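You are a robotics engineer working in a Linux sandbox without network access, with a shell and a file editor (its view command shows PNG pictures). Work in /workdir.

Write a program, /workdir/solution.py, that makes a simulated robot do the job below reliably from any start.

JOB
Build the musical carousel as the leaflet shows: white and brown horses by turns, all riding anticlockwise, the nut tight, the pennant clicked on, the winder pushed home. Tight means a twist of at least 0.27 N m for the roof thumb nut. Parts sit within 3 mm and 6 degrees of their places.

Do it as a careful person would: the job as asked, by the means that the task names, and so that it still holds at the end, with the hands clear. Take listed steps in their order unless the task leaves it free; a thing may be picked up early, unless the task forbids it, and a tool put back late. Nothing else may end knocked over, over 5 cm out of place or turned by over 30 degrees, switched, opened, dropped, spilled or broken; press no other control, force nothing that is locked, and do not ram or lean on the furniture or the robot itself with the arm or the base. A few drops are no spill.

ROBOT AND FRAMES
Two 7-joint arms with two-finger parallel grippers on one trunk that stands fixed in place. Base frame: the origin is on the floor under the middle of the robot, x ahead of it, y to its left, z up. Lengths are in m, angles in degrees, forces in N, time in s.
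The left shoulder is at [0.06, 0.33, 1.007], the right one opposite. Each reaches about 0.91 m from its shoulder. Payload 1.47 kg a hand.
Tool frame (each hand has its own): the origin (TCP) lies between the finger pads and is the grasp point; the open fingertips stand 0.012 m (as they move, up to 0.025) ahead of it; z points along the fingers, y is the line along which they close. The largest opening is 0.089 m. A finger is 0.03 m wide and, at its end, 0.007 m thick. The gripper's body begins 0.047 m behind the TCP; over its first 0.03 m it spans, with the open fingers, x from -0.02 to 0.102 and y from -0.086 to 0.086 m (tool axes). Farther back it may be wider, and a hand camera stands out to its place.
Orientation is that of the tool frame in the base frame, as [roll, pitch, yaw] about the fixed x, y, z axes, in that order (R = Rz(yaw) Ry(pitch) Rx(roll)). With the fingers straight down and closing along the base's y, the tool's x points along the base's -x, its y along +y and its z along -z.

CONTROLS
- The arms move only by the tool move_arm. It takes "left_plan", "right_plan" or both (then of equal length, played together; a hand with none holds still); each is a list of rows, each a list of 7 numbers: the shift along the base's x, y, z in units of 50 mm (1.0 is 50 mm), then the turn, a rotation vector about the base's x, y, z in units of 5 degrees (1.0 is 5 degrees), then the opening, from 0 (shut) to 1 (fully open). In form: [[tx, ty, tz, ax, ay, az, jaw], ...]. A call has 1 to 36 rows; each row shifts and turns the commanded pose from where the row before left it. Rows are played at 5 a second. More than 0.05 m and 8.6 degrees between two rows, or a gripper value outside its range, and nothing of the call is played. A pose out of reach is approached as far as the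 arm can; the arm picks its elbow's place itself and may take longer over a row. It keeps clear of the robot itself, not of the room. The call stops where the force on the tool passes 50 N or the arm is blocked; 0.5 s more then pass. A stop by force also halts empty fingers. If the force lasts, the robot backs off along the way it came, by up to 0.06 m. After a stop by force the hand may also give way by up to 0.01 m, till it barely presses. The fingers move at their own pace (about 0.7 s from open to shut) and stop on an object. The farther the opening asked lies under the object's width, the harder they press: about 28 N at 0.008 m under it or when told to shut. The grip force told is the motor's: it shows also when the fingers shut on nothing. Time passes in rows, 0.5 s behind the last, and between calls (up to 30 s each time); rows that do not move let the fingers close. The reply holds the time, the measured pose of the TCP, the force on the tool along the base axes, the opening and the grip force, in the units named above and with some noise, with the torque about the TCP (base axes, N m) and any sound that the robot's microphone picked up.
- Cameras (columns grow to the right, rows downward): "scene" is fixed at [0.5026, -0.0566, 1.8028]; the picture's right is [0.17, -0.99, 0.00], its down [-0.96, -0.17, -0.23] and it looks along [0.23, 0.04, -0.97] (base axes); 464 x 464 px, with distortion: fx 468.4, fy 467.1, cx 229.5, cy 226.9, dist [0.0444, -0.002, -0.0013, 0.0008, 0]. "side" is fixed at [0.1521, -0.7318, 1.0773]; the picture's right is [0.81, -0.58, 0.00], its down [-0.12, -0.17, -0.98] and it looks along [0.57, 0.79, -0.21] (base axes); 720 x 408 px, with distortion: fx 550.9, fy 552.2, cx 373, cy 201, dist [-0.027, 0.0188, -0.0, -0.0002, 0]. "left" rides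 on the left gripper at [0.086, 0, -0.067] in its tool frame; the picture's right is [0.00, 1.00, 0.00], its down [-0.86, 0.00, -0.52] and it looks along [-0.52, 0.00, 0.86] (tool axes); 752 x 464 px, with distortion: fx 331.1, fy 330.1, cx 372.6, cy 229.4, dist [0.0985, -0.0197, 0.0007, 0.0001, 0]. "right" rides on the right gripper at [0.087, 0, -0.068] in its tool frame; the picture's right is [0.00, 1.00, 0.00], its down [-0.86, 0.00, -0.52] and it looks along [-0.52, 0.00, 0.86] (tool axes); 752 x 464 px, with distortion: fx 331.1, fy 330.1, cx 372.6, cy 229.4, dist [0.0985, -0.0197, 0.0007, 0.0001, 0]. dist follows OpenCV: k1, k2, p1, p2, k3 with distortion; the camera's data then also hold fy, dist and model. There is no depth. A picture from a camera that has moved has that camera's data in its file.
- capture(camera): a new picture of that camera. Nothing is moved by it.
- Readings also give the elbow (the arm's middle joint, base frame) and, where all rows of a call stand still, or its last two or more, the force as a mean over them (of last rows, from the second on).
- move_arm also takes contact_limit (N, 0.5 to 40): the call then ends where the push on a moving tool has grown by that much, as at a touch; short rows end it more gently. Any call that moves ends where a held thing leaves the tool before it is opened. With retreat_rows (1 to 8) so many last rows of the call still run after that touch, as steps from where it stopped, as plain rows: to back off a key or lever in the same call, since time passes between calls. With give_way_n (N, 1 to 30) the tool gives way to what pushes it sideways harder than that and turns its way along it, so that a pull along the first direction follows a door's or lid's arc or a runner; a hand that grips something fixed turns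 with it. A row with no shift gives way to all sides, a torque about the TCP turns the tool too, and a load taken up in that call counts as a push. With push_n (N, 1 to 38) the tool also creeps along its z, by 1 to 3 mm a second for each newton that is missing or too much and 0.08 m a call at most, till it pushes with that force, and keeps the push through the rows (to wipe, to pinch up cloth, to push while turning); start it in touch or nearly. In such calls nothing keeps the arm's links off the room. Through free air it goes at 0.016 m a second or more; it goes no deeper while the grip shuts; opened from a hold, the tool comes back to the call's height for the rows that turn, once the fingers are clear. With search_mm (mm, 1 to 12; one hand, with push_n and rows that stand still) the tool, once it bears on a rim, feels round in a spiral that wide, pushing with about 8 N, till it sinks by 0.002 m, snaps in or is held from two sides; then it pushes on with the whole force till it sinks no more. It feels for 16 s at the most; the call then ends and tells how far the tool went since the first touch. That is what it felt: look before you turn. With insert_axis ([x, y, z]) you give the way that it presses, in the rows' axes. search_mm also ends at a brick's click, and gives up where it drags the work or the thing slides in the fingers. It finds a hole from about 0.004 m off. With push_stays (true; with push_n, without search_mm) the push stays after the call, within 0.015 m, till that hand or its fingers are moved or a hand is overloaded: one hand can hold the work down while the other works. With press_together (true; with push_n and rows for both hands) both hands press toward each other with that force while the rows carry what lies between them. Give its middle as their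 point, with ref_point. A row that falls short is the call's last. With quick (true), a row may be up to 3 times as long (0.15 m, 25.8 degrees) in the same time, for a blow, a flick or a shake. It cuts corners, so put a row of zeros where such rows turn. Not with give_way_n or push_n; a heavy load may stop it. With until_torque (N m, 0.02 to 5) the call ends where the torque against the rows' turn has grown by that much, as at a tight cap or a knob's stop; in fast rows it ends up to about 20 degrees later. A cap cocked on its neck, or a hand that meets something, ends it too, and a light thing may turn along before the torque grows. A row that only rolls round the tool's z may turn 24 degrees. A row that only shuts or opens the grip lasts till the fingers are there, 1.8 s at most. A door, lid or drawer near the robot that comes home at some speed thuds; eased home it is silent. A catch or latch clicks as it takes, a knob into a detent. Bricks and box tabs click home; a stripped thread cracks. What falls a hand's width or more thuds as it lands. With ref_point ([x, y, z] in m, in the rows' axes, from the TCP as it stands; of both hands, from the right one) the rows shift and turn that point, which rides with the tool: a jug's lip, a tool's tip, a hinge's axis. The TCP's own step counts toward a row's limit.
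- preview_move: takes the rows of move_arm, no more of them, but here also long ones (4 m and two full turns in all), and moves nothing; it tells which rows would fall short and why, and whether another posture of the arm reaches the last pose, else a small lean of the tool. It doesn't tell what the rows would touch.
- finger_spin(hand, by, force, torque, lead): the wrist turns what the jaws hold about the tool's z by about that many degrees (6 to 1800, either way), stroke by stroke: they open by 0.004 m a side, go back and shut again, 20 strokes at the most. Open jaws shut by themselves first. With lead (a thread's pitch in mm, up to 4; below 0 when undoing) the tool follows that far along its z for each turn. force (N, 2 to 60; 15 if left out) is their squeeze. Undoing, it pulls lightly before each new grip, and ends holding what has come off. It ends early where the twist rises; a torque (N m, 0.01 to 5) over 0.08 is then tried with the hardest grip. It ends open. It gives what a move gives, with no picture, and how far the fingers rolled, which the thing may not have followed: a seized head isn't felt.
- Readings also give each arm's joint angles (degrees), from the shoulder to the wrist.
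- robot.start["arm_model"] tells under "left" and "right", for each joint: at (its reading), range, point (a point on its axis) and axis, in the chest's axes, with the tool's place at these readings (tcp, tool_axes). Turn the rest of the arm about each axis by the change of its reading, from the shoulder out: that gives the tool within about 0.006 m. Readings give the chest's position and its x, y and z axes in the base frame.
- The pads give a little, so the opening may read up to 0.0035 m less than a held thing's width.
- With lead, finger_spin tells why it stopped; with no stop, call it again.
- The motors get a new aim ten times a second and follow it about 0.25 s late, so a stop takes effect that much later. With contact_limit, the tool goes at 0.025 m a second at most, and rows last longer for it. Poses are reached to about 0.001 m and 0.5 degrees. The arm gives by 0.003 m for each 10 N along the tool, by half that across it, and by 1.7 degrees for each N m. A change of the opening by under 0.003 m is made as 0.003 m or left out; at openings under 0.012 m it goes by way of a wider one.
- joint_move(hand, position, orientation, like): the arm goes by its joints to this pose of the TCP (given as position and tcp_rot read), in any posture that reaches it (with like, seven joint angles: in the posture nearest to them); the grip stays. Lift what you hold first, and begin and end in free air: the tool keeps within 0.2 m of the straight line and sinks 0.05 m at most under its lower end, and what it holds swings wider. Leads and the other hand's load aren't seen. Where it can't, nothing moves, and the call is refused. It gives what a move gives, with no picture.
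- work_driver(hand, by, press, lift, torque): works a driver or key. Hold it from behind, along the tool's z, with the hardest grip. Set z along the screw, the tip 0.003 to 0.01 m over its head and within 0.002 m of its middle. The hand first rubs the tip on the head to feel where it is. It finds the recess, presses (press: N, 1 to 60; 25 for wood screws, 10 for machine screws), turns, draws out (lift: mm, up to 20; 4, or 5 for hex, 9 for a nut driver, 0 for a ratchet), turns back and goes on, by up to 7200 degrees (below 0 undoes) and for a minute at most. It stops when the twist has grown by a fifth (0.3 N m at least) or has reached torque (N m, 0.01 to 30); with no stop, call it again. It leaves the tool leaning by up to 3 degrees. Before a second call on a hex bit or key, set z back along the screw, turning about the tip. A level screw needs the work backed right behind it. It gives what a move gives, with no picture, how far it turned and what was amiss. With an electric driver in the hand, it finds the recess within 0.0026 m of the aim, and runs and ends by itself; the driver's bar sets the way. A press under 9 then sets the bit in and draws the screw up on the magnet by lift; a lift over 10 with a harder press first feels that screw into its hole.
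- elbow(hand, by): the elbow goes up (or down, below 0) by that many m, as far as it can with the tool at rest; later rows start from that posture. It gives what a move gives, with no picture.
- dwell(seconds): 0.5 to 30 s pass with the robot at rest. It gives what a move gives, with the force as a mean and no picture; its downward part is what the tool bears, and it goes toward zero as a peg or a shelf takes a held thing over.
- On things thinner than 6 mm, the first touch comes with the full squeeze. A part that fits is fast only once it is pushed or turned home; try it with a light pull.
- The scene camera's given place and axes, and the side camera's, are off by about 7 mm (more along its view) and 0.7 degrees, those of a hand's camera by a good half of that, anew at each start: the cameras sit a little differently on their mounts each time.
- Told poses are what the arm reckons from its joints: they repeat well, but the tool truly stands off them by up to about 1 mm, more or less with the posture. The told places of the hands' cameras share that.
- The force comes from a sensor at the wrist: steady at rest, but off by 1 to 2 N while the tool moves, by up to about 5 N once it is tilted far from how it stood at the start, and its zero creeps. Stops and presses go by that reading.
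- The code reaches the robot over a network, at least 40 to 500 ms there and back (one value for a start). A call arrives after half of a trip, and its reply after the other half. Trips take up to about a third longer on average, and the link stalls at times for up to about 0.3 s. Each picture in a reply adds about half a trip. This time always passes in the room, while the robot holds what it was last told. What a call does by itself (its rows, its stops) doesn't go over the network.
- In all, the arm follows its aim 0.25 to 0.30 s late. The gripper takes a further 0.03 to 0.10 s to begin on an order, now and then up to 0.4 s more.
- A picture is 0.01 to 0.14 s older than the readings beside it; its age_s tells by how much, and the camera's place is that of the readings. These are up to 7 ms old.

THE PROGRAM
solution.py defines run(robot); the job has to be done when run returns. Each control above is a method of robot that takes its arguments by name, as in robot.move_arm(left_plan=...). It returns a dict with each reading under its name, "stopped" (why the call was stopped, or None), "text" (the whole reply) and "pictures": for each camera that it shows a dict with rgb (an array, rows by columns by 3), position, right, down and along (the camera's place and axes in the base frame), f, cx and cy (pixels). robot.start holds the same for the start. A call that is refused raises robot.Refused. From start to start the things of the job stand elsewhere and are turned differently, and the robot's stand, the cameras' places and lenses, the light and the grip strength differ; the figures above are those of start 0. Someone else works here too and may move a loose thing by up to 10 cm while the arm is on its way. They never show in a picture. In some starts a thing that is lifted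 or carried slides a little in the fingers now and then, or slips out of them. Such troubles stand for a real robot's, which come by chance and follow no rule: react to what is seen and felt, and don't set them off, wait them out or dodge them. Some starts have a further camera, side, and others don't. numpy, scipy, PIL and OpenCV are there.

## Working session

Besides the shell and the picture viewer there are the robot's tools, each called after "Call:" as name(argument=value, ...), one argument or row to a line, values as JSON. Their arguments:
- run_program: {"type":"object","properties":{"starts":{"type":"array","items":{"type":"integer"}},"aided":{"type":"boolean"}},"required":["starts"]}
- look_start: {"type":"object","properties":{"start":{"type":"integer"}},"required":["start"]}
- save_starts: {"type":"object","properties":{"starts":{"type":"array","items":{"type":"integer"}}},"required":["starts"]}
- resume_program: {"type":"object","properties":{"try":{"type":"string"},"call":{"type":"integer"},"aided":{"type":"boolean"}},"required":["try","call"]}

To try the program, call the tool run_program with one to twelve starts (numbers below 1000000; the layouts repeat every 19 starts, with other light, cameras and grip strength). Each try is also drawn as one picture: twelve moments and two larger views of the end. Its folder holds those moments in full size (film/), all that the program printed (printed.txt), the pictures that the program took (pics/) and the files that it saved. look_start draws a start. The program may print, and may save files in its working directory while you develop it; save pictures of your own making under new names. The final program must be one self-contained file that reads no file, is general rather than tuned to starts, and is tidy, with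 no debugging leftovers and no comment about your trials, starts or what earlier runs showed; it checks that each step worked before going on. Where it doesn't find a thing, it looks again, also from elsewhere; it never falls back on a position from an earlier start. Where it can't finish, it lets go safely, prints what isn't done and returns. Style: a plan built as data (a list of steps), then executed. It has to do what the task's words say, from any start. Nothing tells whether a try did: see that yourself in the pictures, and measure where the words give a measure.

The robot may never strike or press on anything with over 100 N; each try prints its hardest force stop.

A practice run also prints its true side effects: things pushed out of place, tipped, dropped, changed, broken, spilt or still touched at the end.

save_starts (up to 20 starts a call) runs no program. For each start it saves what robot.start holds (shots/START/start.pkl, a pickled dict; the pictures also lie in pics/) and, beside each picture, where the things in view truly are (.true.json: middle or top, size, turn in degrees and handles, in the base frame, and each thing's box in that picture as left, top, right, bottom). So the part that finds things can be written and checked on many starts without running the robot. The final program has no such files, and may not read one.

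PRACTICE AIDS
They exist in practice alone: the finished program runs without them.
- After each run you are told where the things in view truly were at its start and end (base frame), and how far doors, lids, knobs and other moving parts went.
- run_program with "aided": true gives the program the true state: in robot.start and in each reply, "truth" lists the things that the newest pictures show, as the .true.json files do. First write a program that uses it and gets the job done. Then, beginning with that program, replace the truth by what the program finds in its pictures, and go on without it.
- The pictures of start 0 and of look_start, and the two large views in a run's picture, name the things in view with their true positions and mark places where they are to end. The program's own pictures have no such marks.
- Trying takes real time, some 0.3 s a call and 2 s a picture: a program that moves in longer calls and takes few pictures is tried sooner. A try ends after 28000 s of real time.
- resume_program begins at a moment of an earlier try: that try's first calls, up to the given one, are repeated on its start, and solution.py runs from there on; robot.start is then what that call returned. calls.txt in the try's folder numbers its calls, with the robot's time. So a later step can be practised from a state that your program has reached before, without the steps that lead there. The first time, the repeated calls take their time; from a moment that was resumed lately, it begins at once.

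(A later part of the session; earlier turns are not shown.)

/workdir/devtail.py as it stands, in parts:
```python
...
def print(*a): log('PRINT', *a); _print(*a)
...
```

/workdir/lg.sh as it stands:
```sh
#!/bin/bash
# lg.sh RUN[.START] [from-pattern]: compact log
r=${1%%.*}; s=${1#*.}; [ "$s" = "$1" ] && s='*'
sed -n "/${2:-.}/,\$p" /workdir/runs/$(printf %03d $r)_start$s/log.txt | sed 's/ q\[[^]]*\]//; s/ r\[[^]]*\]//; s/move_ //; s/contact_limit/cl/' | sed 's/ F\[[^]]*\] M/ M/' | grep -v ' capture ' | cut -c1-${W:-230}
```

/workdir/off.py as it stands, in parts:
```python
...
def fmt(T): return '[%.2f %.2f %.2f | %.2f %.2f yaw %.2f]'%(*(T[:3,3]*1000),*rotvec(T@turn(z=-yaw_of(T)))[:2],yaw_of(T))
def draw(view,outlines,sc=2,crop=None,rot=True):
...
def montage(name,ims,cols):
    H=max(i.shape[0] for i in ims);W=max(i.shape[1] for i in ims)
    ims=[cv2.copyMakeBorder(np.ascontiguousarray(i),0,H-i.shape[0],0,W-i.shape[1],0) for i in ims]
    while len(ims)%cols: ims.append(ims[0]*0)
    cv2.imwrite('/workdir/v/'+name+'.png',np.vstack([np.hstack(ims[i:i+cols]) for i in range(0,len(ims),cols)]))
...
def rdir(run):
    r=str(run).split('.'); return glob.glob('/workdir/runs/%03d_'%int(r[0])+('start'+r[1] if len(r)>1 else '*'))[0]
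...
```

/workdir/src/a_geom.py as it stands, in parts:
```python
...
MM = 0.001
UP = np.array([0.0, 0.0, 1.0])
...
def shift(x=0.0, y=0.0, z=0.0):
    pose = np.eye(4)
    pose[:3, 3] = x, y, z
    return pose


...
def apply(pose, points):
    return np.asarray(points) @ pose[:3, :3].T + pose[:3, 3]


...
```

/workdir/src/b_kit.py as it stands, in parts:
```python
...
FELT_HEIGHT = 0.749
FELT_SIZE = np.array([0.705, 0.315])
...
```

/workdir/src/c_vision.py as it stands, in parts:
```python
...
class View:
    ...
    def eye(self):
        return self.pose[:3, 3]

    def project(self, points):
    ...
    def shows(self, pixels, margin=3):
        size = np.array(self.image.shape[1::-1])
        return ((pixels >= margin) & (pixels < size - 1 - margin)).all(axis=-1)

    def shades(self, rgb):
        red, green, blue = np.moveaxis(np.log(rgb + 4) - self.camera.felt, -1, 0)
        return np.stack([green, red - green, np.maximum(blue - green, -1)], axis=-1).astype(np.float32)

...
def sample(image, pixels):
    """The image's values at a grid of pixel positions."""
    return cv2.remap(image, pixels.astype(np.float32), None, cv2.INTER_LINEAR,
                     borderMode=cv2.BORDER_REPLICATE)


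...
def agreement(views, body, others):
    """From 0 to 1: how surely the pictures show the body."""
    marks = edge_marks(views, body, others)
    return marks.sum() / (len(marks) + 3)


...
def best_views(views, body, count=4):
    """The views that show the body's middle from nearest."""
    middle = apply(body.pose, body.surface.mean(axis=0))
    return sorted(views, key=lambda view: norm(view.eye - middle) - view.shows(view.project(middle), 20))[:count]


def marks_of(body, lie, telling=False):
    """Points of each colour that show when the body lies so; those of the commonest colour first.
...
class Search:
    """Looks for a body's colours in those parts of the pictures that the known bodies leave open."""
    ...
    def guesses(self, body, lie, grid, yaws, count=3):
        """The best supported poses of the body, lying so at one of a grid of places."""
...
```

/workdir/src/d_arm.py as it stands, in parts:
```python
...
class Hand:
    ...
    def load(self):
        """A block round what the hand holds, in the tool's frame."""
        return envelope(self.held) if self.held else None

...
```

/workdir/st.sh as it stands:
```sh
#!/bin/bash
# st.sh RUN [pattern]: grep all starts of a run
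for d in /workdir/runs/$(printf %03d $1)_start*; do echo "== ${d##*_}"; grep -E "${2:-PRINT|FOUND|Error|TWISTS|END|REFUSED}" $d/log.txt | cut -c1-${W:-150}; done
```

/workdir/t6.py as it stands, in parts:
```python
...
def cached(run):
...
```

```bash
cd /workdir && W=210 ./lg.sh 33.14 'STEP screw' | head -120 | cut -c1-190 | awk 'NR<=32 || NR>=95'; tail -30 runs/033_start14/log.txt | cut -c1-200
```

```text
STEP screw on the nut left heading -60 tilt 25 [1.47 -2.55 30.93 | -134.23 -77.50 yaw -60.00]
 #317 r n19 t642 p[499.3 -479.7 1029.6] M[0.16 -0.39 -0.11] T[0.02 0.05 -0.02] w31.3 g0
 #318 l n17 t646 p[557.3 94.4 834.1] M[1.25 -0.61 0.26] T[0. 0.18 0.04] w50.0 g0
TAKE nut [0.23 -0.04 0.00 | 0.00 0.00 yaw 0.00] err [-0.90 0.08 0.23 | 0.01 -0.01 yaw 0.05] dru 82/113 cov 77/39 pla 79/123 sbhor 93/9 nut 81/63 pen 88/89
TRUE nut [0.582, 0.108, 0.761] off [0.62 0.47 0.06] yaw -91.0 believed -91.2 tilt 0 [0.749, 0.773]
 #320 l n3 t648 p[566.1 98.9 812.5] F[1.1 -0.3 0.3] T[-0.01 0.13 0.04] w40.0 g0
 #321 l n8 {'cl': 4} t650 p[579.5 107.3 779.8] F[1.2 -0.4 0.1] T[0. 0.12 0.04] w40.0 g0
 #322 l n2 t651 p[579.5 107.3 780.1] F[1.1 -0.4 0.3] T[-0.01 0.12 0.04] w40.0 g0
 #323 l n2 t652 p[579.7 106.1 781.3] F[1.1 -0.4 0.1] T[0. 0.11 0.04] w40.0 g0
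 #324 l n2 t653 p[579.9 106.1 780.1] F[1.3 -0.2 0.1] T[-0.02 0.14 0.04] w40.0 g0
 #325 l n2 t654 p[578.8 107.2 780.2] F[1.1 -0.2 0.5] T[-0.04 0.15 0.03] w40.0 g0
 #326 l n2 t656 p[578.8 107.1 780.2] M[1.19 -0.28 0.21] T[-0.02 0.16 0.04] w24.0 g28
 #327 l n4 t657 p[578.9 107.1 806. ] F[1.3 -0.4 -0.2] T[0.01 0.13 0.05] w24.0 g28
 #328 l n16 t662 p[707.2 17.3 997.5] M[1.5 -0.33 -0.09] T[-0.05 0.14 0.03] w24.0 g28
 #329 r n16 t666 p[709.6 -145.2 1047. ] M[0.89 0.27 -0.48] T[0.06 0.06 0.02] w88.8 g0
CHECKPOINT 329 lined nut cpu 85
REFIT [0.77 0.73]
SIGHT [0.05 0.26 0.59 | -0.50 -0.23 yaw -0.00] base [-0.04 0.22 0.02 | 0.00 0.00 yaw -0.01] [0.69, 0.78, 0.0, 0.71]
TRUE nut [0.71, 0.018, 0.978] off [0.23 0.22 -1.23] yaw -91.0 believed -91.1 tilt 0 [0.966, 0.99]
 #332 l n2 t668 p[706.6 18.5 993.8] F[1.2 -0.3 -0.2] T[-0.01 0.12 0.04] w24.0 g28
 #333 l n2 t669 p[708. 17.4 992.2] F[1. 0. -0.2] T[-0.05 0.1 0.02] w24.0 g28
 #334 l n2 t670 p[706.7 18.4 992.4] F[1.1 -0.1 -0.3] T[-0.03 0.12 0.03] w24.0 g28
 #335 l n2 t671 p[706.9 17.3 993.1] F[1.2 -0.3 -0.2] T[-0.02 0.12 0.04] w24.0 g28
 #336 l n2 t672 p[707.9 18.5 992.9] F[1.1 -0.4 -0.4] T[0. 0.1 0.05] w24.0 g28
 #337 l n8 {'cl': 1.5} t674 p[707.6 18. 989.6] F[0.9 -0.2 0.1] T[-0.03 0.14 0.04] w24.0 g28 STOP stopped in row 4 (left hand): touch
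PECK [-0.08 0.42 10.24 | -0.21 0.21 yaw 0.10]
 #338 l n2 t675 p[707.5 17.8 989.5] F[0.5 -0.2 1.3] T[-0.05 0.12 0.03] w24.0 g28
COAX [0.16 0.35 10.14 | -0.16 0.13 yaw 0.05] [0.5 -0.2 1.3]
 #339 l n2 t676 p[707.4 18.2 987.9] F[0.9 -0.1 0. ] T[-0.06 0.15 0.03] w24.0 g28
COAX [-0.23 0.24 8.54 | -0.16 0.13 yaw 0.05] [0.9 -0.1 0. ]
 #340 l n2 t677 p[707. 18.2 986.5] F[-0.1 0.3 -0.8] T[-0.12 0.07 0.03] w24.0 g28
COAX [-0.23 -0.16 7.14 | -0.16 0.13 yaw 0.05] [-0.1 0.3 -0.8]
COAX [-0.65 0.70 7.54 | 0.34 -0.28 yaw -0.08] [3.4 1.7 2.6]
 #382 l n2 t744 p[706.4 22.4 994.8] F[1.3 -0.1 -6.7] T[-0.07 0.19 0.04] w24.0 g28
 #383 l n3 t746 p[706.3 22.6 995. ] M[1.44 -0.07 -6.74] T[-0.06 0.22 0.04] w24.0 g28
REFIT [0.74 0.7 ]
SIGHT [0.06 -0.36 -0.69 | -0.44 0.07 yaw -0.00] base [-1.13 1.47 0.02 | 0.00 0.00 yaw 0.01] [0.67, 0.76, 0.0, 0.26]
TRUE nut [0.71, 0.024, 0.976] off [0.01 0.7 0.37] yaw -89.0 believed -89.4 tilt 2 [0.964, 0.988]
 #386 l n2 t748 p[708.2 23. 993.9] F[1.5 -0.1 -6.5] T[-0.08 0.22 0.04] w24.0 g28
 #387 l n8 {'cl': 1.5} t750 p[708.2 23.7 988.1] F[2.1 -0.1 -5.3] T[-0.07 0.18 0.06] w24.0 g28 STOP stopped in row 8 (left hand): touch
PECK [-0.13 0.06 7.52 | -0.17 -0.20 yaw -0.07]
 #388 l n2 t752 p[708.7 23.9 987.9] F[2. 0.3 -4.3] T[-0.09 0.19 0.03] w24.0 g28
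COAX [-0.33 0.56 7.32 | -0.17 -0.20 yaw -0.07] [2. 0.3 -4.3]
 #389 l n2 t752 p[708.2 24.1 988. ] F[2.9 0.3 -1.4] T[-0.08 0.16 0.06] w24.0 g28
COAX [-0.50 0.09 7.42 | -0.12 -0.27 yaw -0.02] [2.9 0.3 -1.4]
 #390 l n2 t754 p[708.6 24. 987.8] F[3.6 1.1 1.9] T[-0.05 0.16 0.05] w24.0 g28
COAX [-0.46 0.51 7.22 | -0.08 -0.15 yaw -0.07] [3.6 1.1 1.9]
 #391 l n2 {'push_n': 2, 'search_mm': 3, 'insert_axis': [-0.0, -0.0, -1.0]} t771 p[709. 24.9 988.7] M[2.13 0.51 -3.88] T[-0.11 0.16 0.05] w24.0 g28
  | the left tool went since the first touch: [0.0004, 0.0005, 0.0009]
SEARCH [-1.38 0.85 8.11 | -0.21 -0.12 yaw 0.07]
 #392 l n2 t772 p[708.3 24.6 994.7] F[1.3 -0.2 -7.2] T[-0.06 0.2 0.05] w24.0 g28
 #393 l n3 t773 p[708.7 24.8 999.2] M[1.55 0.06 -6.38] T[-0.12 0.22 0.03] w24.0 g28
REFIT [0.75 0.72]
SIGHT [-0.28 0.48 0.98 | 0.02 0.04 yaw 0.00] base [0.22 0.58 0.01 | 0.00 0.00 yaw 1.43] [0.68, 0.71, 0.0, 0.33]
TRUE nut [0.712, 0.026, 0.98] off [-0.63 0.14 -0.62] yaw -91.0 believed -90.3 tilt 2 [0.967, 0.992]
 #396 l n2 t776 p[709.3 23. 993.7] F[1.2 0.5 -6.8] T[-0.16 0.2 0. ] w24.0 g27
 #397 l n2 t777 p[707.4 22.9 993.2] F[1.6 0.2 -6.4] T[-0.15 0.25 0.03] w24.0 g28
 #398 l n2 t778 p[708.4 21.9 993. ] F[1.5 0. -6.3] T[-0.13 0.23 0.04] w24.0 g28
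 #440 capture left
 #441 move_ l n16 t872 p[598.6 183.2 890.3] r[179.8 25.1 124.9] F[1.6 0.1 1.2] M[1.82 0.04 0.75] T[-0.01 0.26 -0.1 ] w31.3 g0 q[30 13 -19 121 39 34 106]
 #442 capture left
 #443 move_ l n25 t878 p[658.6 204.5 961.1] r[-179.7 -22. 15.3] F[1.7 -0.1 0.7] M[1.52 -0.04 1.02] T[-0.07 0.24 0.01] w31.3 g0 q[30 16 -17 106 -10 40 37]
 #444 capture left
 #445 move_ l n16 t883 p[499.7 481.3 1029.8] r[179.7 -0.1 59.8] F[1.6 0. 1.3] M[1.33 0.26 0.94] T[-0.04 0.23 -0.02] w31.3 g0 q[14 -3 -32 110 -2 73 42]
 #446 move_ r n23 t888 p[667.7 -162.7 909.5] r[-179.9 -10.6 90. ] F[0. -0.1 -0.1] M[0.15 -0.03 -0.13] T[0.03 0.01 -0.01] w88.8 g0 q[ 2 33 14 83 3 62 -78]
 #447 capture right
 #448 move_ r n13 t892 p[616.4 -159.4 915.4] r[179.8 5.3 159.9] F[0. 0.1 -0.2] M[0.13 0.02 -0.07] T[0. 0. -0.01] w88.8 g0 q[ -2 22 23 99 -14 57 -133]
 #449 capture right
 #450 move_ r n35 t901 p[689.5 -182.3 938.4] r[179.9 -0.1 -89.9] F[0. 0. -0.2] M[0.05 -0.03 -0.06] T[0.02 0.01 -0.02] w88.8 g0 q[24 39 -17 68 11 74 98]
 #451 capture right
 #452 move_ r n10 t904 p[597.3 -151.5 891.4] r[-180. 25. -124.8] F[0.1 0.2 -0.3] M[0.03 0.31 -0.39] T[0. 0.01 -0.01] w88.8 g0 q[28 13 -14 120 37 32 111]
 #453 capture right
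 #454 move_ r n22 t910 p[651.4 -173.4 958.9] r[-179.7 -21.7 -15.1] F[-0.2 0.3 -0.5] M[-0.11 0.48 -0.29] T[-0.05 -0.06 -0.04] w88.8 g0 q[27 16 -10 106 -13 41 42]
 #455 capture right
 #456 move_ r n14 t914 p[500.4 -479.1 1029.9] r[179.6 -0.4 -60.1] F[0.1 0.2 -0.2] M[-0.14 -0.13 -0.17] T[-0.01 0.01 -0.02] w88.8 g0 q[ 8 -3 -26 110 -2 73 43]
REFIT [0.08 0.05 0.04 0.04 0.04 0.05 0.05 0.04 0.04 0.05 0.04 0.04 0.04 0.04 0.05 0.04 0.04 0.04 0.05 0.05 0.05 0.04 0.04 0.04]
REFIT [0.36 0.31 0.3 0.3 0.11 0.31 0.3 0.31 0.3 0.31 0.09 0.08 0.3 0.1 0.3 0.3 0.3 0.31 0.3 0.3 0.3 0.32 0.31 0.31]
 File "solution.py", line 1154, in locate
 others, yaws = self.things, yaw_of(self.board.pose) + np.arange(0, max(part.period, 1), 15.0)
     ^^^^^^^^^^^
 File "solution.py", line 1050, in things
 return [body for body in (self.board, *self.stands, *self.parts.values()) if body.pose is not None]
                     ^^^^^^^^^
 File "solution.py", line 215, in pose
 return self.parent.pose @ self.local if self.parent else self.local
   ~~~~~~~~~~~~~~~~~^~~~~~~~~~~~
ValueError: matmul: Input operand 0 does not have enough dimensions (has 0, gufunc core with signature (n?,k),(k,m?)->(n?,m?) requires 1)
```

```bash
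cd /workdir && python t6.py 33.21 | cut -c1-420; W=200 ./lg.sh 33.5 'STEP set in the mov' | head -40; ls runs/033_start5 runs/033_start5/film
```

```text
33.21 13.5s [704.02 18.85 748.42 | 0.00 0.00 yaw -91.72] [-0.99 -0.98 2.89 | 0.03 -0.22 yaw 0.15] [0.40 1.09 3.48 | 0.27 0.01 yaw 0.20]
    drum -0.0 -0.2 0 0.88; cove NONE; plat -283.1 -90.2 -0 0.86; roof 275.2 60.0 0 0.90; colu 284.7 -65.1 -0 0.68; move -165.3 -125.3 -0 0.77; fw 315.1 -130.6 -0 0.87; sw 134.8 -130.1 -0 0.78; fb 179.7 -65.1 -0 0.76; sb 224.8 -130.3 -0 0.75; wind -164.3 -50.0 -1 0.74; nut -90.1 -130.1 -0 0.83; penn 39.7 -130.2 0 0.85;
STEP set in the movement right heading 180 tilt 25 [-0.48 0.00 39.04 | -0.00 -155.00 yaw 180.00]
 #26 r n24 t90 p[585.7 140.7 840.9] M[0. 0.79 -0.06] T[-0.06 -0.02 -0.01] w52.8 g0
TAKE movement [-0.29 0.04 0.01 | 0.00 0.00 yaw 0.08] err [0.30 -0.45 0.40 | 0.05 0.02 yaw -0.03] cov 55/141 pla 70/266 mov 51/219 win 77/91 nut 62/125
TRUE movement [0.585, 0.165, 0.762] off [-0.39 -0.32 0.59] yaw -90.0 believed -90.1 tilt 0 [0.749, 0.775]
 #28 r n3 t92 p[584.4 151. 819.2] F[-0.4 0.4 -0.1] T[-0.06 -0.05 -0.03] w52.8 g0
 #29 r n7 {'cl': 4} t94 p[585.7 166.2 788. ] F[-0.4 0.4 0.1] T[-0.07 -0.04 -0.02] w52.8 g0
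 #30 r n2 t95 p[585. 165.1 787.8] F[-0.4 0.4 0.1] T[-0.07 -0.04 -0.03] w52.8 g0
 #31 r n2 t96 p[584.2 165.7 787.9] F[-0.3 0.6 0.1] T[-0.09 -0.02 -0.02] w52.8 g0
 #32 r n2 t97 p[585.1 166.5 788.1] F[-0.3 0.3 0.1] T[-0.06 -0.02 -0.02] w52.8 g0
 #33 r n2 t98 p[585.6 165.9 787.9] F[-0.4 0.4 0.1] T[-0.07 -0.03 -0.02] w52.8 g0
 #34 r n2 t100 p[585.3 165.6 787.9] M[-0.28 0.25 0.15] T[-0.06 0.01 -0.01] w38.7 g27
 #35 r n4 t102 p[585.2 165.4 813.2] F[-0.4 0.4 -0.6] T[-0.06 -0.05 -0.03] w38.7 g28
 #36 r n16 t104 p[602.3 51.1 858.8] F[-0.6 0.1 0.1] T[0. -0.06 -0.02] w0.0 g23 STOP stopped in row 5 (right hand): the held thing left the tool; the commanded pose is now the measured one
CHECKPOINT 36 trouble cpu 19
PRINT Once more, since the movement slipped out of the fingers.
 #37 l n2 t105 p[500.7 480.2 1030.1] M[-0.14 0.17 0.4 ] T[-0.03 -0.02 0. ] w88.8 g0
 #38 r n2 t106 p[602.1 51. 858.8] M[-0.2 0.38 -0.04] T[-0.06 -0.02 -0.01] w8.1 g0
 #39 r n12 {'cl': 8} t109 p[602.2 25.3 912.9] F[-0.3 0.4 0. ] T[-0.06 -0.03 -0.02] w8.1 g0
 #40 r n20 t114 p[499.8 -480.3 1030.1] M[-0.09 -0.25 -0.31] T[-0.04 0.03 -0.01] w8.1 g0
 #41 l n23 t119 p[670.9 179.9 910.3] M[0.03 0.31 0.42] T[-0.08 0. 0. ] w88.8 g0
 #43 l n13 t123 p[622.2 174.5 916.1] M[-0.14 0.2 0.44] T[-0.02 0.02 0. ] w88.8 g0
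 #45 l n35 t132 p[691.7 197.4 938.7] M[-0.12 0.37 0.45] T[-0.07 0.01 0. ] w88.8 g0
 #47 l n10 t135 p[599.6 166.3 892.1] M[-0.13 0.49 0.53] T[-0.05 0.04 -0.02] w88.8 g0
 #49 l n22 t141 p[655.6 188.3 960. ] M[-0.06 0. 0.98] T[-0.04 0.03 -0.02] w88.8 g0
 #51 l n14 t145 p[499.5 479.7 1030.1] M[-0.34 0.48 0.38] T[-0.07 0. 0. ] w88.8 g0
 #52 r n23 t150 p[669.7 -179.3 910.1] M[0.1 0.63 -0.02] T[-0.07 -0.01 -0.01] w8.1 g0
 #54 r n13 t154 p[622.3 -175.2 915.7] M[0.11 0.43 0.03] T[-0.08 0.02 0. ] w8.1 g0
 #56 r n35 t163 p[691.8 -198.2 939.2] M[0. 0.42 -0.09] T[-0.06 0.04 -0.01] w8.1 g0
 #58 r n10 t166 p[599. -166.2 890.9] M[-0.59 0.79 0.06] T[-0.12 -0.05 -0.05] w8.1 g0
 #60 r n22 t172 p[655. -187.9 958.9] M[-0.22 0.68 0.45] T[-0.08 -0.02 -0.02] w8.1 g0
 #62 r n14 t176 p[500.3 -480.1 1029.6] M[-0.24 0.12 -0.09] T[-0.07 0.02 0. ] w8.1 g0
REFIT [0.75 0.72]
REFIT [0.9 0.86]
REFIT [0.84 0.8 ]
REFIT [0.95 0.91]
REFIT [0.69 0.65]
REFIT [0.08 0.04 0.04 0.05 0.03 0.06 0.05 0.08 0.06 0.05 0.04 0.08 0.06 0.05 0.05 0.05 0.04 0.03 0.05 0.04 0.04 0.06 0.04 0.05]
REFIT [0.88 0.84]
REFIT [0.78 0.75]
REFIT [0.77 0.74]
runs/033_start5:
calls.txt
film
film.png
log.txt
pics
printed.txt
solution.py
state0025.pkl
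state0036.pkl
view0003.pkl
view0005.pkl
view0007.pkl
view0009.pkl
view0011.pkl
view0013.pkl
view0016.pkl
view0018.pkl
view0020.pkl
view0022.pkl
view0024.pkl
view0027.pkl
view0042.pkl
view0044.pkl
view0046.pkl
view0048.pkl
view0050.pkl
view0053.pkl
view0055.pkl
view0057.pkl
view0059.pkl
view0061.pkl

runs/033_start5/film:
00_0s.png
01_9s.png
02_27s.png
03_44s.png
04_65s.png
05_95s.png
06_100s.png
07_114s.png
08_132s.png
09_150s.png
10_172s.png
11_183s.png
```

View /workdir/runs/033_start5/film.png

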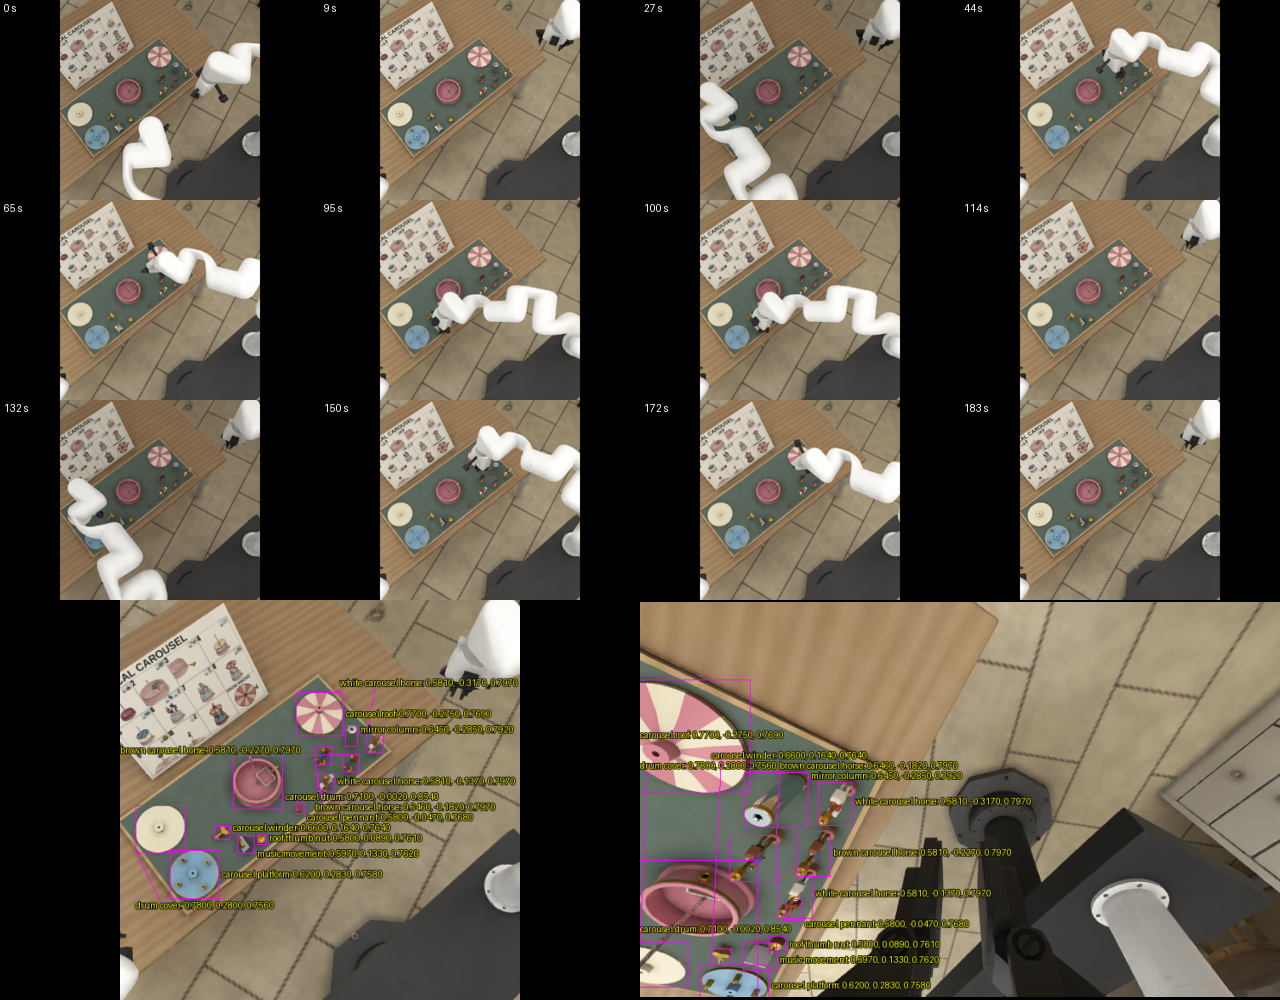

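```bash
cd /workdir && cat off.py tr.py vw.py; python - <<'E'
from off import *
for run,n,w in (('33.5',48,'movement'),):
    T=pickle.load(open(rdir(run)+'/view%04d.pkl'%n,'rb'))['truth']
    print([t for t in T if w in t['name']])
E
grep -B4 -h "held thing left" runs/033_start{3,23}/log.txt runs/030_start0/log.txt | sed 's/ q\[[^]]*\]//; s/ T\[[^]]*\]//' | cut -c1-170; ./st.sh 33 FOUND | grep -v ==
```

```text
import os
os.environ['OMP_NUM_THREADS']='1';os.environ['OPENBLAS_NUM_THREADS']='1'
import glob,pickle,json,time,sys
for _f in sorted(glob.glob('/workdir/src/[a-y]_*.py')): exec(compile(open(_f).read(),_f,'exec'))
np.set_printoptions(precision=2,suppress=True,linewidth=200)
def toolpose(d,h):
    T=shift(*d[h+'_position']); T[:3,:3]=Rotation.from_euler('xyz',d[h+'_tcp_rot'],degrees=True).as_matrix(); return T
def fmt(T): return '[%.2f %.2f %.2f | %.2f %.2f yaw %.2f]'%(*(T[:3,3]*1000),*rotvec(T@turn(z=-yaw_of(T)))[:2],yaw_of(T))
def draw(view,outlines,sc=2,crop=None,rot=True):
    im=cv2.resize(view.image.astype(np.uint8)[:,:,::-1],None,fx=sc,fy=sc,interpolation=cv2.INTER_CUBIC)
    for o in outlines:
        if o.view is not view: continue
        px=view.project(apply(o.body.pose,o.points))
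        ok=(np.abs(o.misses())<1)&(o.weights>0.2) if o.found is not None else np.ones(len(px),bool)
        for p,k in zip((px+.5)*sc-.5,ok): cv2.circle(im,(int(round(p[0])),int(round(p[1]))),1 if sc>1 else 0,(0,255,0) if k else (0,0,255),-1)
    if crop is not None:
        x0,y0,x1,y1=[int(c*sc) for c in crop]; im=cv2.copyMakeBorder(im,1000,1000,1000,1000,0)[y0+1000:y1+1000,x0+1000:x1+1000]
    return im[::-1,::-1] if rot else im
def montage(name,ims,cols):
    H=max(i.shape[0] for i in ims);W=max(i.shape[1] for i in ims)
    ims=[cv2.copyMakeBorder(np.ascontiguousarray(i),0,H-i.shape[0],0,W-i.shape[1],0) for i in ims]
    while len(ims)%cols: ims.append(ims[0]*0)
    cv2.imwrite('/workdir/v/'+name+'.png',np.vstack([np.hstack(ims[i:i+cols]) for i in range(0,len(ims),cols)]))
def ortho(v,o,ex,ey,xr,yr,res,grid=5,gam=0.8):
    xs=np.arange(xr[0],xr[1],res);ys=np.arange(yr[1],yr[0],-res)
    X=np.array(o)+xs[None,:,None]*np.array(ex)*MM+ys[:,None,None]*np.array(ey)*MM
    im=cv2.remap(v.image[:,:,::-1],v.project(X).astype(np.float32),None,cv2.INTER_CUBIC)
    im=(255*(np.clip(im,0,255)/255)**gam).astype(np.uint8); ov=im.copy()
    for g in np.arange(np.ceil(xr[0]/grid),xr[1]/grid)*grid:
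        u=int(round((g-xr[0])/res)); cv2.line(ov,(u,0),(u,len(ys)),(255,255,0),1); cv2.putText(im,'%d'%g,(u-8,10),0,0.35,(0,255,0),1)
    for g in np.arange(np.ceil(yr[0]/grid),yr[1]/grid)*grid:
        w=int(round((yr[1]-g)/res)); cv2.line(ov,(0,w),(len(xs),w),(255,255,0),1); cv2.putText(im,'%d'%g,(0,w+3),0,0.35,(0,255,0),1)
    return cv2.addWeighted(im,0.8,ov,0.2,0)
def sideview(v,T,xr,yr,res,grid=5):
    d=T[:3,3]-v.eye; ex=unit(np.cross(d,T[:3,2])); return ortho(v,T[:3,3],ex,T[:3,2],xr,yr,res,grid)
def topview(v,T,z,xr,yr,res,grid=5): return ortho(v,apply(T,[0,0,z*MM]),T[:3,0],T[:3,1],xr,yr,res,grid)
class FakeRobot:
    def __init__(s,start): s.start=start
def _restore(b, st):
    b.board.pose = b.leaflet.pose = st['board']; vars(b.overhead).update(st['overhead']); vars(b).update(st['bench'])
    for n, p in st['parts'].items():
        p = dict(p)
        if 'pose' in p: p['local'] = p.pop('pose')
        vars(b.parts[n]).update(p); b.parts[n].parent = {**b.parts, 'left': b.hands[0], 'right': b.hands[1], None: None}[p.get('parent')]
    b.stands = [Body(n, HOLDER if k else REST, p) for n, k, p in st['stands']]
    for h, d in zip(b.hands, st['hands']):
        vars(h.camera).update(d['camera']); vars(h).update(d['plain']); h.held = d['held'] and b.parts[d['held']]
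def bench_of(st):
    b=Bench(FakeRobot({**st['readings'],**st['model']})); _restore(b,st); return b
def rdir(run):
    r=str(run).split('.'); return glob.glob('/workdir/runs/%03d_'%int(r[0])+('start'+r[1] if len(r)>1 else '*'))[0]
def load_state(run,call=None):
    f=sorted(glob.glob(rdir(run)+'/state*.pkl'))[-1] if call is None else rdir(run)+'/state%04d.pkl'%call
    return bench_of(pickle.load(open(f,'rb')))
def load_view(run,n,b=None):
    d=pickle.load(open(rdir(run)+'/view%04d.pkl'%n,'rb')); own=bench_of(d['state']); b=b or own
    pic=dict(d['pic'],rgb=cv2.imdecode(d['png'],1))
    if d['side']=='scene': v=View(pic,b.overhead)
    else:
        i=d['side']=='right'; h=own.hands[i]
        v=View(pic,b.hands[i].camera,[Body('fingers',gripper_solids(round(h.width/MM))[:5],h.pose),own.other(h).gripper,own.other(h).forearm],h.pose@HAND_CAMERA)
    v.bench,v.truth,v.number,v.side=own,d['truth'],n,d['side']; return v
def view_numbers(run): return [int(f[-8:-4]) for f in sorted(glob.glob(rdir(run)+'/view*.pkl'))]
log=print
def near(*a): pass
def checkpoint(*a): pass
_d=open('/workdir/devtail.py').read(); exec(_d[_d.index('def scores('):])
"""tr.py RUN step word...: true poses relative to the drum through a run"""
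from off import *
def rel(T,x):
    d=[t for t in T if t['name']=='carousel drum']
    if not d: return None
    d=d[0]; K=shift(*d['centre'][:2],0.749)@turn(z=d['yaw'])@shift(-0.00145)
    return apply(inv(K),x['centre'])*1000,wrap(x['yaw']-d['yaw']),x['tilt']
if __name__=='__main__':
  out=[]
  for n in view_numbers(sys.argv[1])[::int(sys.argv[2])]:
    d=pickle.load(open(rdir(sys.argv[1])+'/view%04d.pkl'%n,'rb')); T=d['truth']
    r=[rel(T,x) for x in T if any(w in x['name'] for w in sys.argv[3:])]
    if r and r[0]: out.append('#%d t%.0f '%(n,d['state']['readings']['time'])+' '.join('(%.0f %.0f %.0f) y%.0f t%d'%(*a,b,c) for a,b,c in r))
  print('; '.join(out))
"""vw.py RUN scale cols N[:part[:halfsize]] ...  shows saved views (upright), optionally cropped round a part with its believed outline"""
from off import *
run,sc,cols=sys.argv[1],float(sys.argv[2]),int(sys.argv[3]); ims=[]
for a in sys.argv[4:]:
    ps=a.split(':'); v=load_view(run,int(ps[0])); b=v.bench; O=[];crop=None
    if len(ps)>1:
        p=[q for n,q in b.parts.items() if n.startswith(ps[1].lstrip('+').replace('_',' '))][0]
        if ps[1][0]=='+': O=[outline_of(v,q,b.things,6) for q in b.things]
        c=v.project(apply(p.pose,p.surface.mean(0))); r=float(ps[2]) if len(ps)>2 else 100
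        if r: crop=(c[0]-r,c[1]-r,c[0]+r,c[1]+r)
    ims.append(draw(v,O,sc,crop,v.side!='scene'))
montage('a',ims,cols)
[{'name': 'music movement', 'centre': [0.597, 0.133, 0.762], 'size': [0.032, 0.04, 0.026], 'yaw': 86.0, 'tilt': 112, 'foot_top_z': [0.742, 0.782]}]
 #29 move_ r n8 {'contact_limit': 4} t97 p[584.4 166.8 787.8] r[-179.8 24.9 -89.6] F[-0.2 -0.7 0.1] w54.0 g0
 #30 move_ r n2 t98 p[584.8 165.5 788.1] r[-179.8 24.9 -89.6] F[-0.1 -0.3 -0.3] w54.0 g0
 #31 move_ r n2 t100 p[584.5 166.7 788.1] r[-179.8 24.9 -89.6] F[-0.1 -0.4 -0.1] w54.0 g0
 #32 move_ r n2 t101 p[584.5 166.6 788. ] r[-179.8 24.9 -89.6] F[0.1 -0.2 0. ] M[-0.05 -0.34 0. ] w38.8 g28
 #33 move_ r n4 t103 p[584.4 166.4 813.8] r[179.8 24.8 -89.8] F[0. -0.2 -0.3] w0.0 g19 STOP stopped in row 4 (right hand): the held thing left the tool; the commanded pos
--
 #304 move_ r n2 t659 p[756. -292. 805.] r[-179.7 40. -120.7] F[0.2 0.2 -0.2] w40.2 g0
 #305 move_ r n2 t660 p[756.9 -292. 803.6] r[-179.7 40. -120.7] F[0.1 -0.2 -0.2] w40.2 g0
 #306 move_ r n2 t662 p[756.9 -292. 803.7] r[-179.7 40. -120.7] F[0.4 0. 0. ] M[0.13 -0.1 -0.14] w24.2 g23
 #307 move_ r n4 t663 p[756.8 -291.9 829.1] r[-179.7 40. -120.6] F[0. 0. -1.2] w24.2 g23
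 #308 move_ r n18 t665 p[734.9 -236.8 894.7] r[-179.6 39.9 -120.9] F[0.2 -0.6 -0.8] w14.8 g0 STOP stopped in row 4 (right hand): the held thing left the tool; the command
--
 #338 move_ r n7 {'contact_limit': 4} t745 p[753.5 -280.8 804.4] r[-179.9 39.9 -90.8] F[0. 0.1 -0.2] w40.2 g0
 #339 move_ r n2 t746 p[753.6 -279.8 804.6] r[-179.8 39.9 -90.8] F[-0.1 0.3 -0.3] w40.2 g0
 #340 move_ r n2 t748 p[753.6 -279.8 804.6] r[-179.8 39.9 -90.8] F[-0.1 0.4 -0.3] M[0.03 0.2 -0.31] w24.2 g23
 #341 move_ r n4 t749 p[753.2 -279.5 829.9] r[-179.8 39.8 -90.8] F[-0.1 0.2 -1.1] w24.2 g23
 #342 move_ r n18 t751 p[735. -207.3 922.8] r[-179.8 39.8 -90.9] F[0.3 0.1 -0.6] w14.8 g0 STOP stopped in row 5 (right hand): the held thing left the tool; the commanded 
FOUND cover [781.48 264.04 748.65 | 0.00 0.00 yaw -91.17]
FOUND movement [586.37 165.14 748.91 | 0.00 0.00 yaw -90.88]
```

```bash
cd /workdir && cat > t13.py <<'E'
from t6 import *
run,name=sys.argv[1:3]
b,vs=cached(run); p=b.parts[name]; p.pose=None
others=b.things
x, y = np.meshgrid(*[np.arange(-half, half, 2.5 * MM) for half in FELT_SIZE / 2 + 0.03])
places = apply(b.board.pose, np.stack([x, y, 0 * x], axis=-1)) * [1, 1, 0] + FELT_HEIGHT * UP
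s=Search(vs[1:],others[1:]+[b.leaflet])
for sup,pose in s.guesses(p,np.eye(4),places,np.array([0.])): print(sup,fmt(pose))
p.pose=b.board.pose@shift(-0.28,0.07)
pts,col=marks_of(p,np.eye(4))
for v in vs[1:6]:
    px=v.project(apply(p.pose,pts)); ok=v.shows(px)
    if ok.any():
        rgb=sample(v.image,px[ok][None])[0]; print(ok.sum(),np.median(rgb,0),np.median(v.shades(rgb),0),np.exp(v.camera.felt))
print(agreement(best_views(vs[1:],p),p,others))
montage('a',[draw(v,[],0.6) for v in vs[1:5]],2)
E
python t13.py 33.21 cover
```

```text
0.48875722 [769.82 294.50 749.00 | 0.00 0.00 yaw 0.00]
0.41363943 [535.53 321.54 749.00 | 0.00 0.00 yaw 0.00]
0.3712542 [837.95 397.50 749.00 | 0.00 0.00 yaw 0.00]
39 [254.31 254.28 224.  ] [0.73 0.06 0.06] [117. 124. 107.]
39 [255.   254.97 223.78] [0.74 0.06 0.02] [117. 124. 107.]
19 [255.   255.   230.28] [0.74 0.06 0.05] [117. 124. 107.]
9 [255.   255.   254.03] [0.74 0.06 0.15] [117. 124. 107.]
37 [254.98 254.93 251.06] [0.74 0.06 0.13] [117. 124. 107.]
0.807071601522391
```

View /workdir/v/a.png

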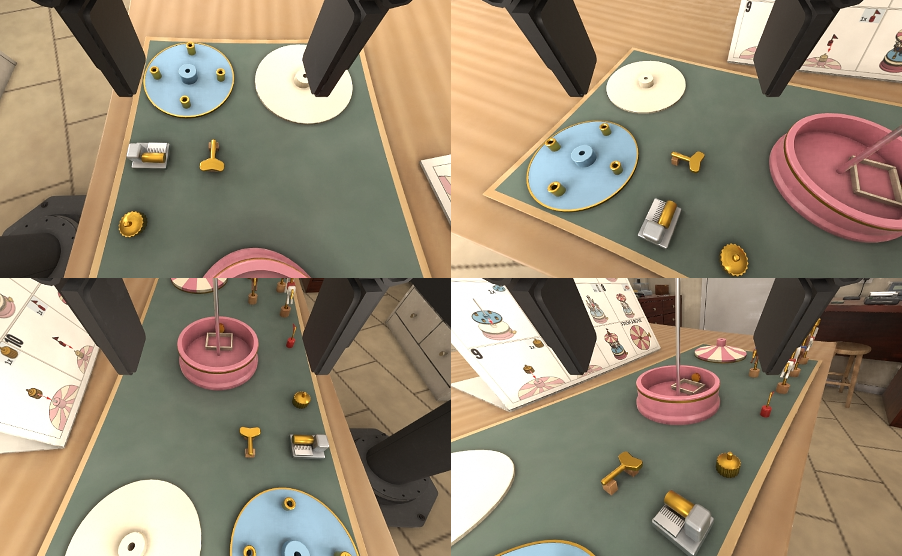

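```bash
cd /workdir && for s in 3 13 17 7 10; do echo "== $s"; sed -n '/STEP mount the first white/,/CHECKPOINT.*\(done\|trouble\)/p' runs/033_start$s/log.txt | grep -E "STEP|SIGHT|TRUE|ASKEW|LEFT|SEARCH" | sed 's/first white //; s/\[0\.[0-9]*, [-0-9.]*, [0-9.]*\] //' | cut -c1-150; done
```

```text
== 3
STEP mount the horse right heading -140 tilt 30 [-2.66 -2.23 97.07 | -96.42 114.91 yaw -140.00]
TRUE horse off [0.35 -0.61 0.58] yaw -90.0 believed -89.7 tilt 6 [0.746, 0.847]
SIGHT [-0.52 0.36 -2.97 | 1.48 -0.56 yaw 28.56] base [0.13 -0.39 0.13 | -0.02 0.37 yaw 0.47] [0.54, 0.79, 0.78, 0.84]
TRUE horse off [0.46 -1. 0.49] yaw -62.0 believed -61.9 tilt 0 [0.823, 0.919]
ASKEW 90.27588591239146
LEFT horse [-0.48 1.21 -0.23 | 1.87 3.63 yaw 9.82] dru 85/381 cov 86/82 pla 71/574 roo 87/467 col 80/119 fwhor 76/363 swhor 85/163 fbhor 61/323 sbhor 
TRUE horse off [0.64 -0.99 0.36] yaw 12.0 believed 11.0 tilt 6 [0.805, 0.905]
TRUE platform off [0.05 -0.33 0.54] yaw 1.0 believed -88.9 tilt 3 [0.8, 0.827]
== 13
STEP mount the horse right heading -150 tilt 20 [-2.10 -1.21 96.54 | -80.00 138.56 yaw -150.00]
TRUE horse off [0.46 0.09 0.38] yaw -90.0 believed -90.7 tilt 5 [0.747, 0.847]
SIGHT [-0.46 0.11 0.70 | -0.12 0.79 yaw 13.21] base [0.49 -0.41 0.23 | -0.53 0.04 yaw 0.56] [0.62, 0.79, 0.82, 0.87]
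TRUE horse off [0.23 0.1 0.9 ] yaw -75.0 believed -75.7 tilt 3 [0.824, 0.923]
ASKEW 89.31292402246498
LEFT horse [1.45 -0.27 0.22 | -0.20 -4.25 yaw 1.45] dru 84/400 cov 84/91 pla 77/608 roo 85/446 col 74/184 fwhor 37/401 swhor 84/132 fbhor 80/337 sbhor
TRUE horse off [4.94 0.16 0.41] yaw 2.0 believed 3.1 tilt 5 [0.805, 0.905]
TRUE platform off [0.2 -0.36 0.7 ] yaw 2.0 believed -88.3 tilt 3 [0.8, 0.827]
== 17
STEP mount the horse right heading -150 tilt 20 [-2.10 -1.21 96.54 | -80.00 138.56 yaw -150.00]
TRUE horse off [-0.39 -0.08 -0.01] yaw -92.0 believed -92.3 tilt 5 [0.747, 0.847]
SIGHT [-0.16 0.80 0.69 | 0.24 0.95 yaw 15.79] base [0.07 -0.63 0.13 | -0.53 -0.30 yaw 0.57] [0.66, 0.77, 0.86, 0.81]
TRUE horse off [-0.16 -0.26 0.31] yaw -76.0 believed -76.1 tilt 2 [0.826, 0.924]
ASKEW 89.96911037708031
LEFT horse [-0.36 0.24 -0.03 | -0.04 2.92 yaw 3.48] dru 84/371 cov 90/84 pla 79/589 roo 86/447 col 77/209 fwhor 75/449 swhor 83/130 fbhor 68/337 sbhor
TRUE horse off [0.22 -0.57 -0.32] yaw 3.0 believed 3.0 tilt 5 [0.805, 0.905]
TRUE platform off [-0.26 -0.61 -0.14] yaw 0.0 believed -90.5 tilt 3 [0.8, 0.827]
== 7
STEP mount the horse right heading -140 tilt 30 [-2.66 -2.23 97.07 | -96.42 114.91 yaw -140.00]
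TRUE horse off [0.38 0.16 0.32] yaw -90.0 believed -91.1 tilt 5 [0.747, 0.847]
SIGHT [-0.49 -0.35 -0.23 | -0.70 0.90 yaw 2.08] base [0.20 -0.55 0.16 | -0.28 0.05 yaw 0.40] [0.54, 0.8, 0.8, 0.86]
TRUE horse off [-0.2 -1.13 0.03] yaw -88.0 believed -87.2 tilt 3 [0.825, 0.924]
ASKEW 89.31252267219207
LEFT horse [-0.07 -0.56 0.04 | -1.10 2.22 yaw 0.22] dru 82/365 cov 95/61 pla 74/567 roo 86/467 col 90/80 fwhor 77/443 swhor 84/214 fbhor 44/338 sbhor 
TRUE horse off [0.17 -0.54 -0.04] yaw 0.0 believed -0.8 tilt 5 [0.805, 0.905]
TRUE platform off [-0.81 -0.52 0.21] yaw -1.0 believed -91.1 tilt 3 [0.8, 0.827]
== 10
STEP mount the horse right heading -140 tilt 30 [-2.66 -2.23 97.07 | -96.42 114.91 yaw -140.00]
TRUE horse off [-0.06 0.65 0.6 ] yaw -90.0 believed -89.4 tilt 6 [0.746, 0.847]
SIGHT [-0.19 0.58 0.77 | 0.11 0.64 yaw 11.66] base [-0.16 -0.73 0.28 | -0.34 0.15 yaw 0.41] [0.67, 0.8, 0.88, 0.83]
TRUE horse off [0.21 -0.35 0.75] yaw -81.0 believed -80.6 tilt 3 [0.824, 0.923]
ASKEW 89.94217415629646
LEFT horse [0.27 1.17 0.44 | 0.79 2.45 yaw -0.53] dru 87/381 cov 90/81 pla 83/581 roo 84/454 col 77/110 fwhor 81/436 swhor 82/170 fbhor 78/326 sbhor 8
TRUE horse off [-0.1 -0.4 -0.02] yaw -3.0 believed -2.3 tilt 5 [0.805, 0.905]
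TRUE platform off [-0.22 -0.37 0.51] yaw -2.0 believed -91.8 tilt 3 [0.801, 0.827]
```

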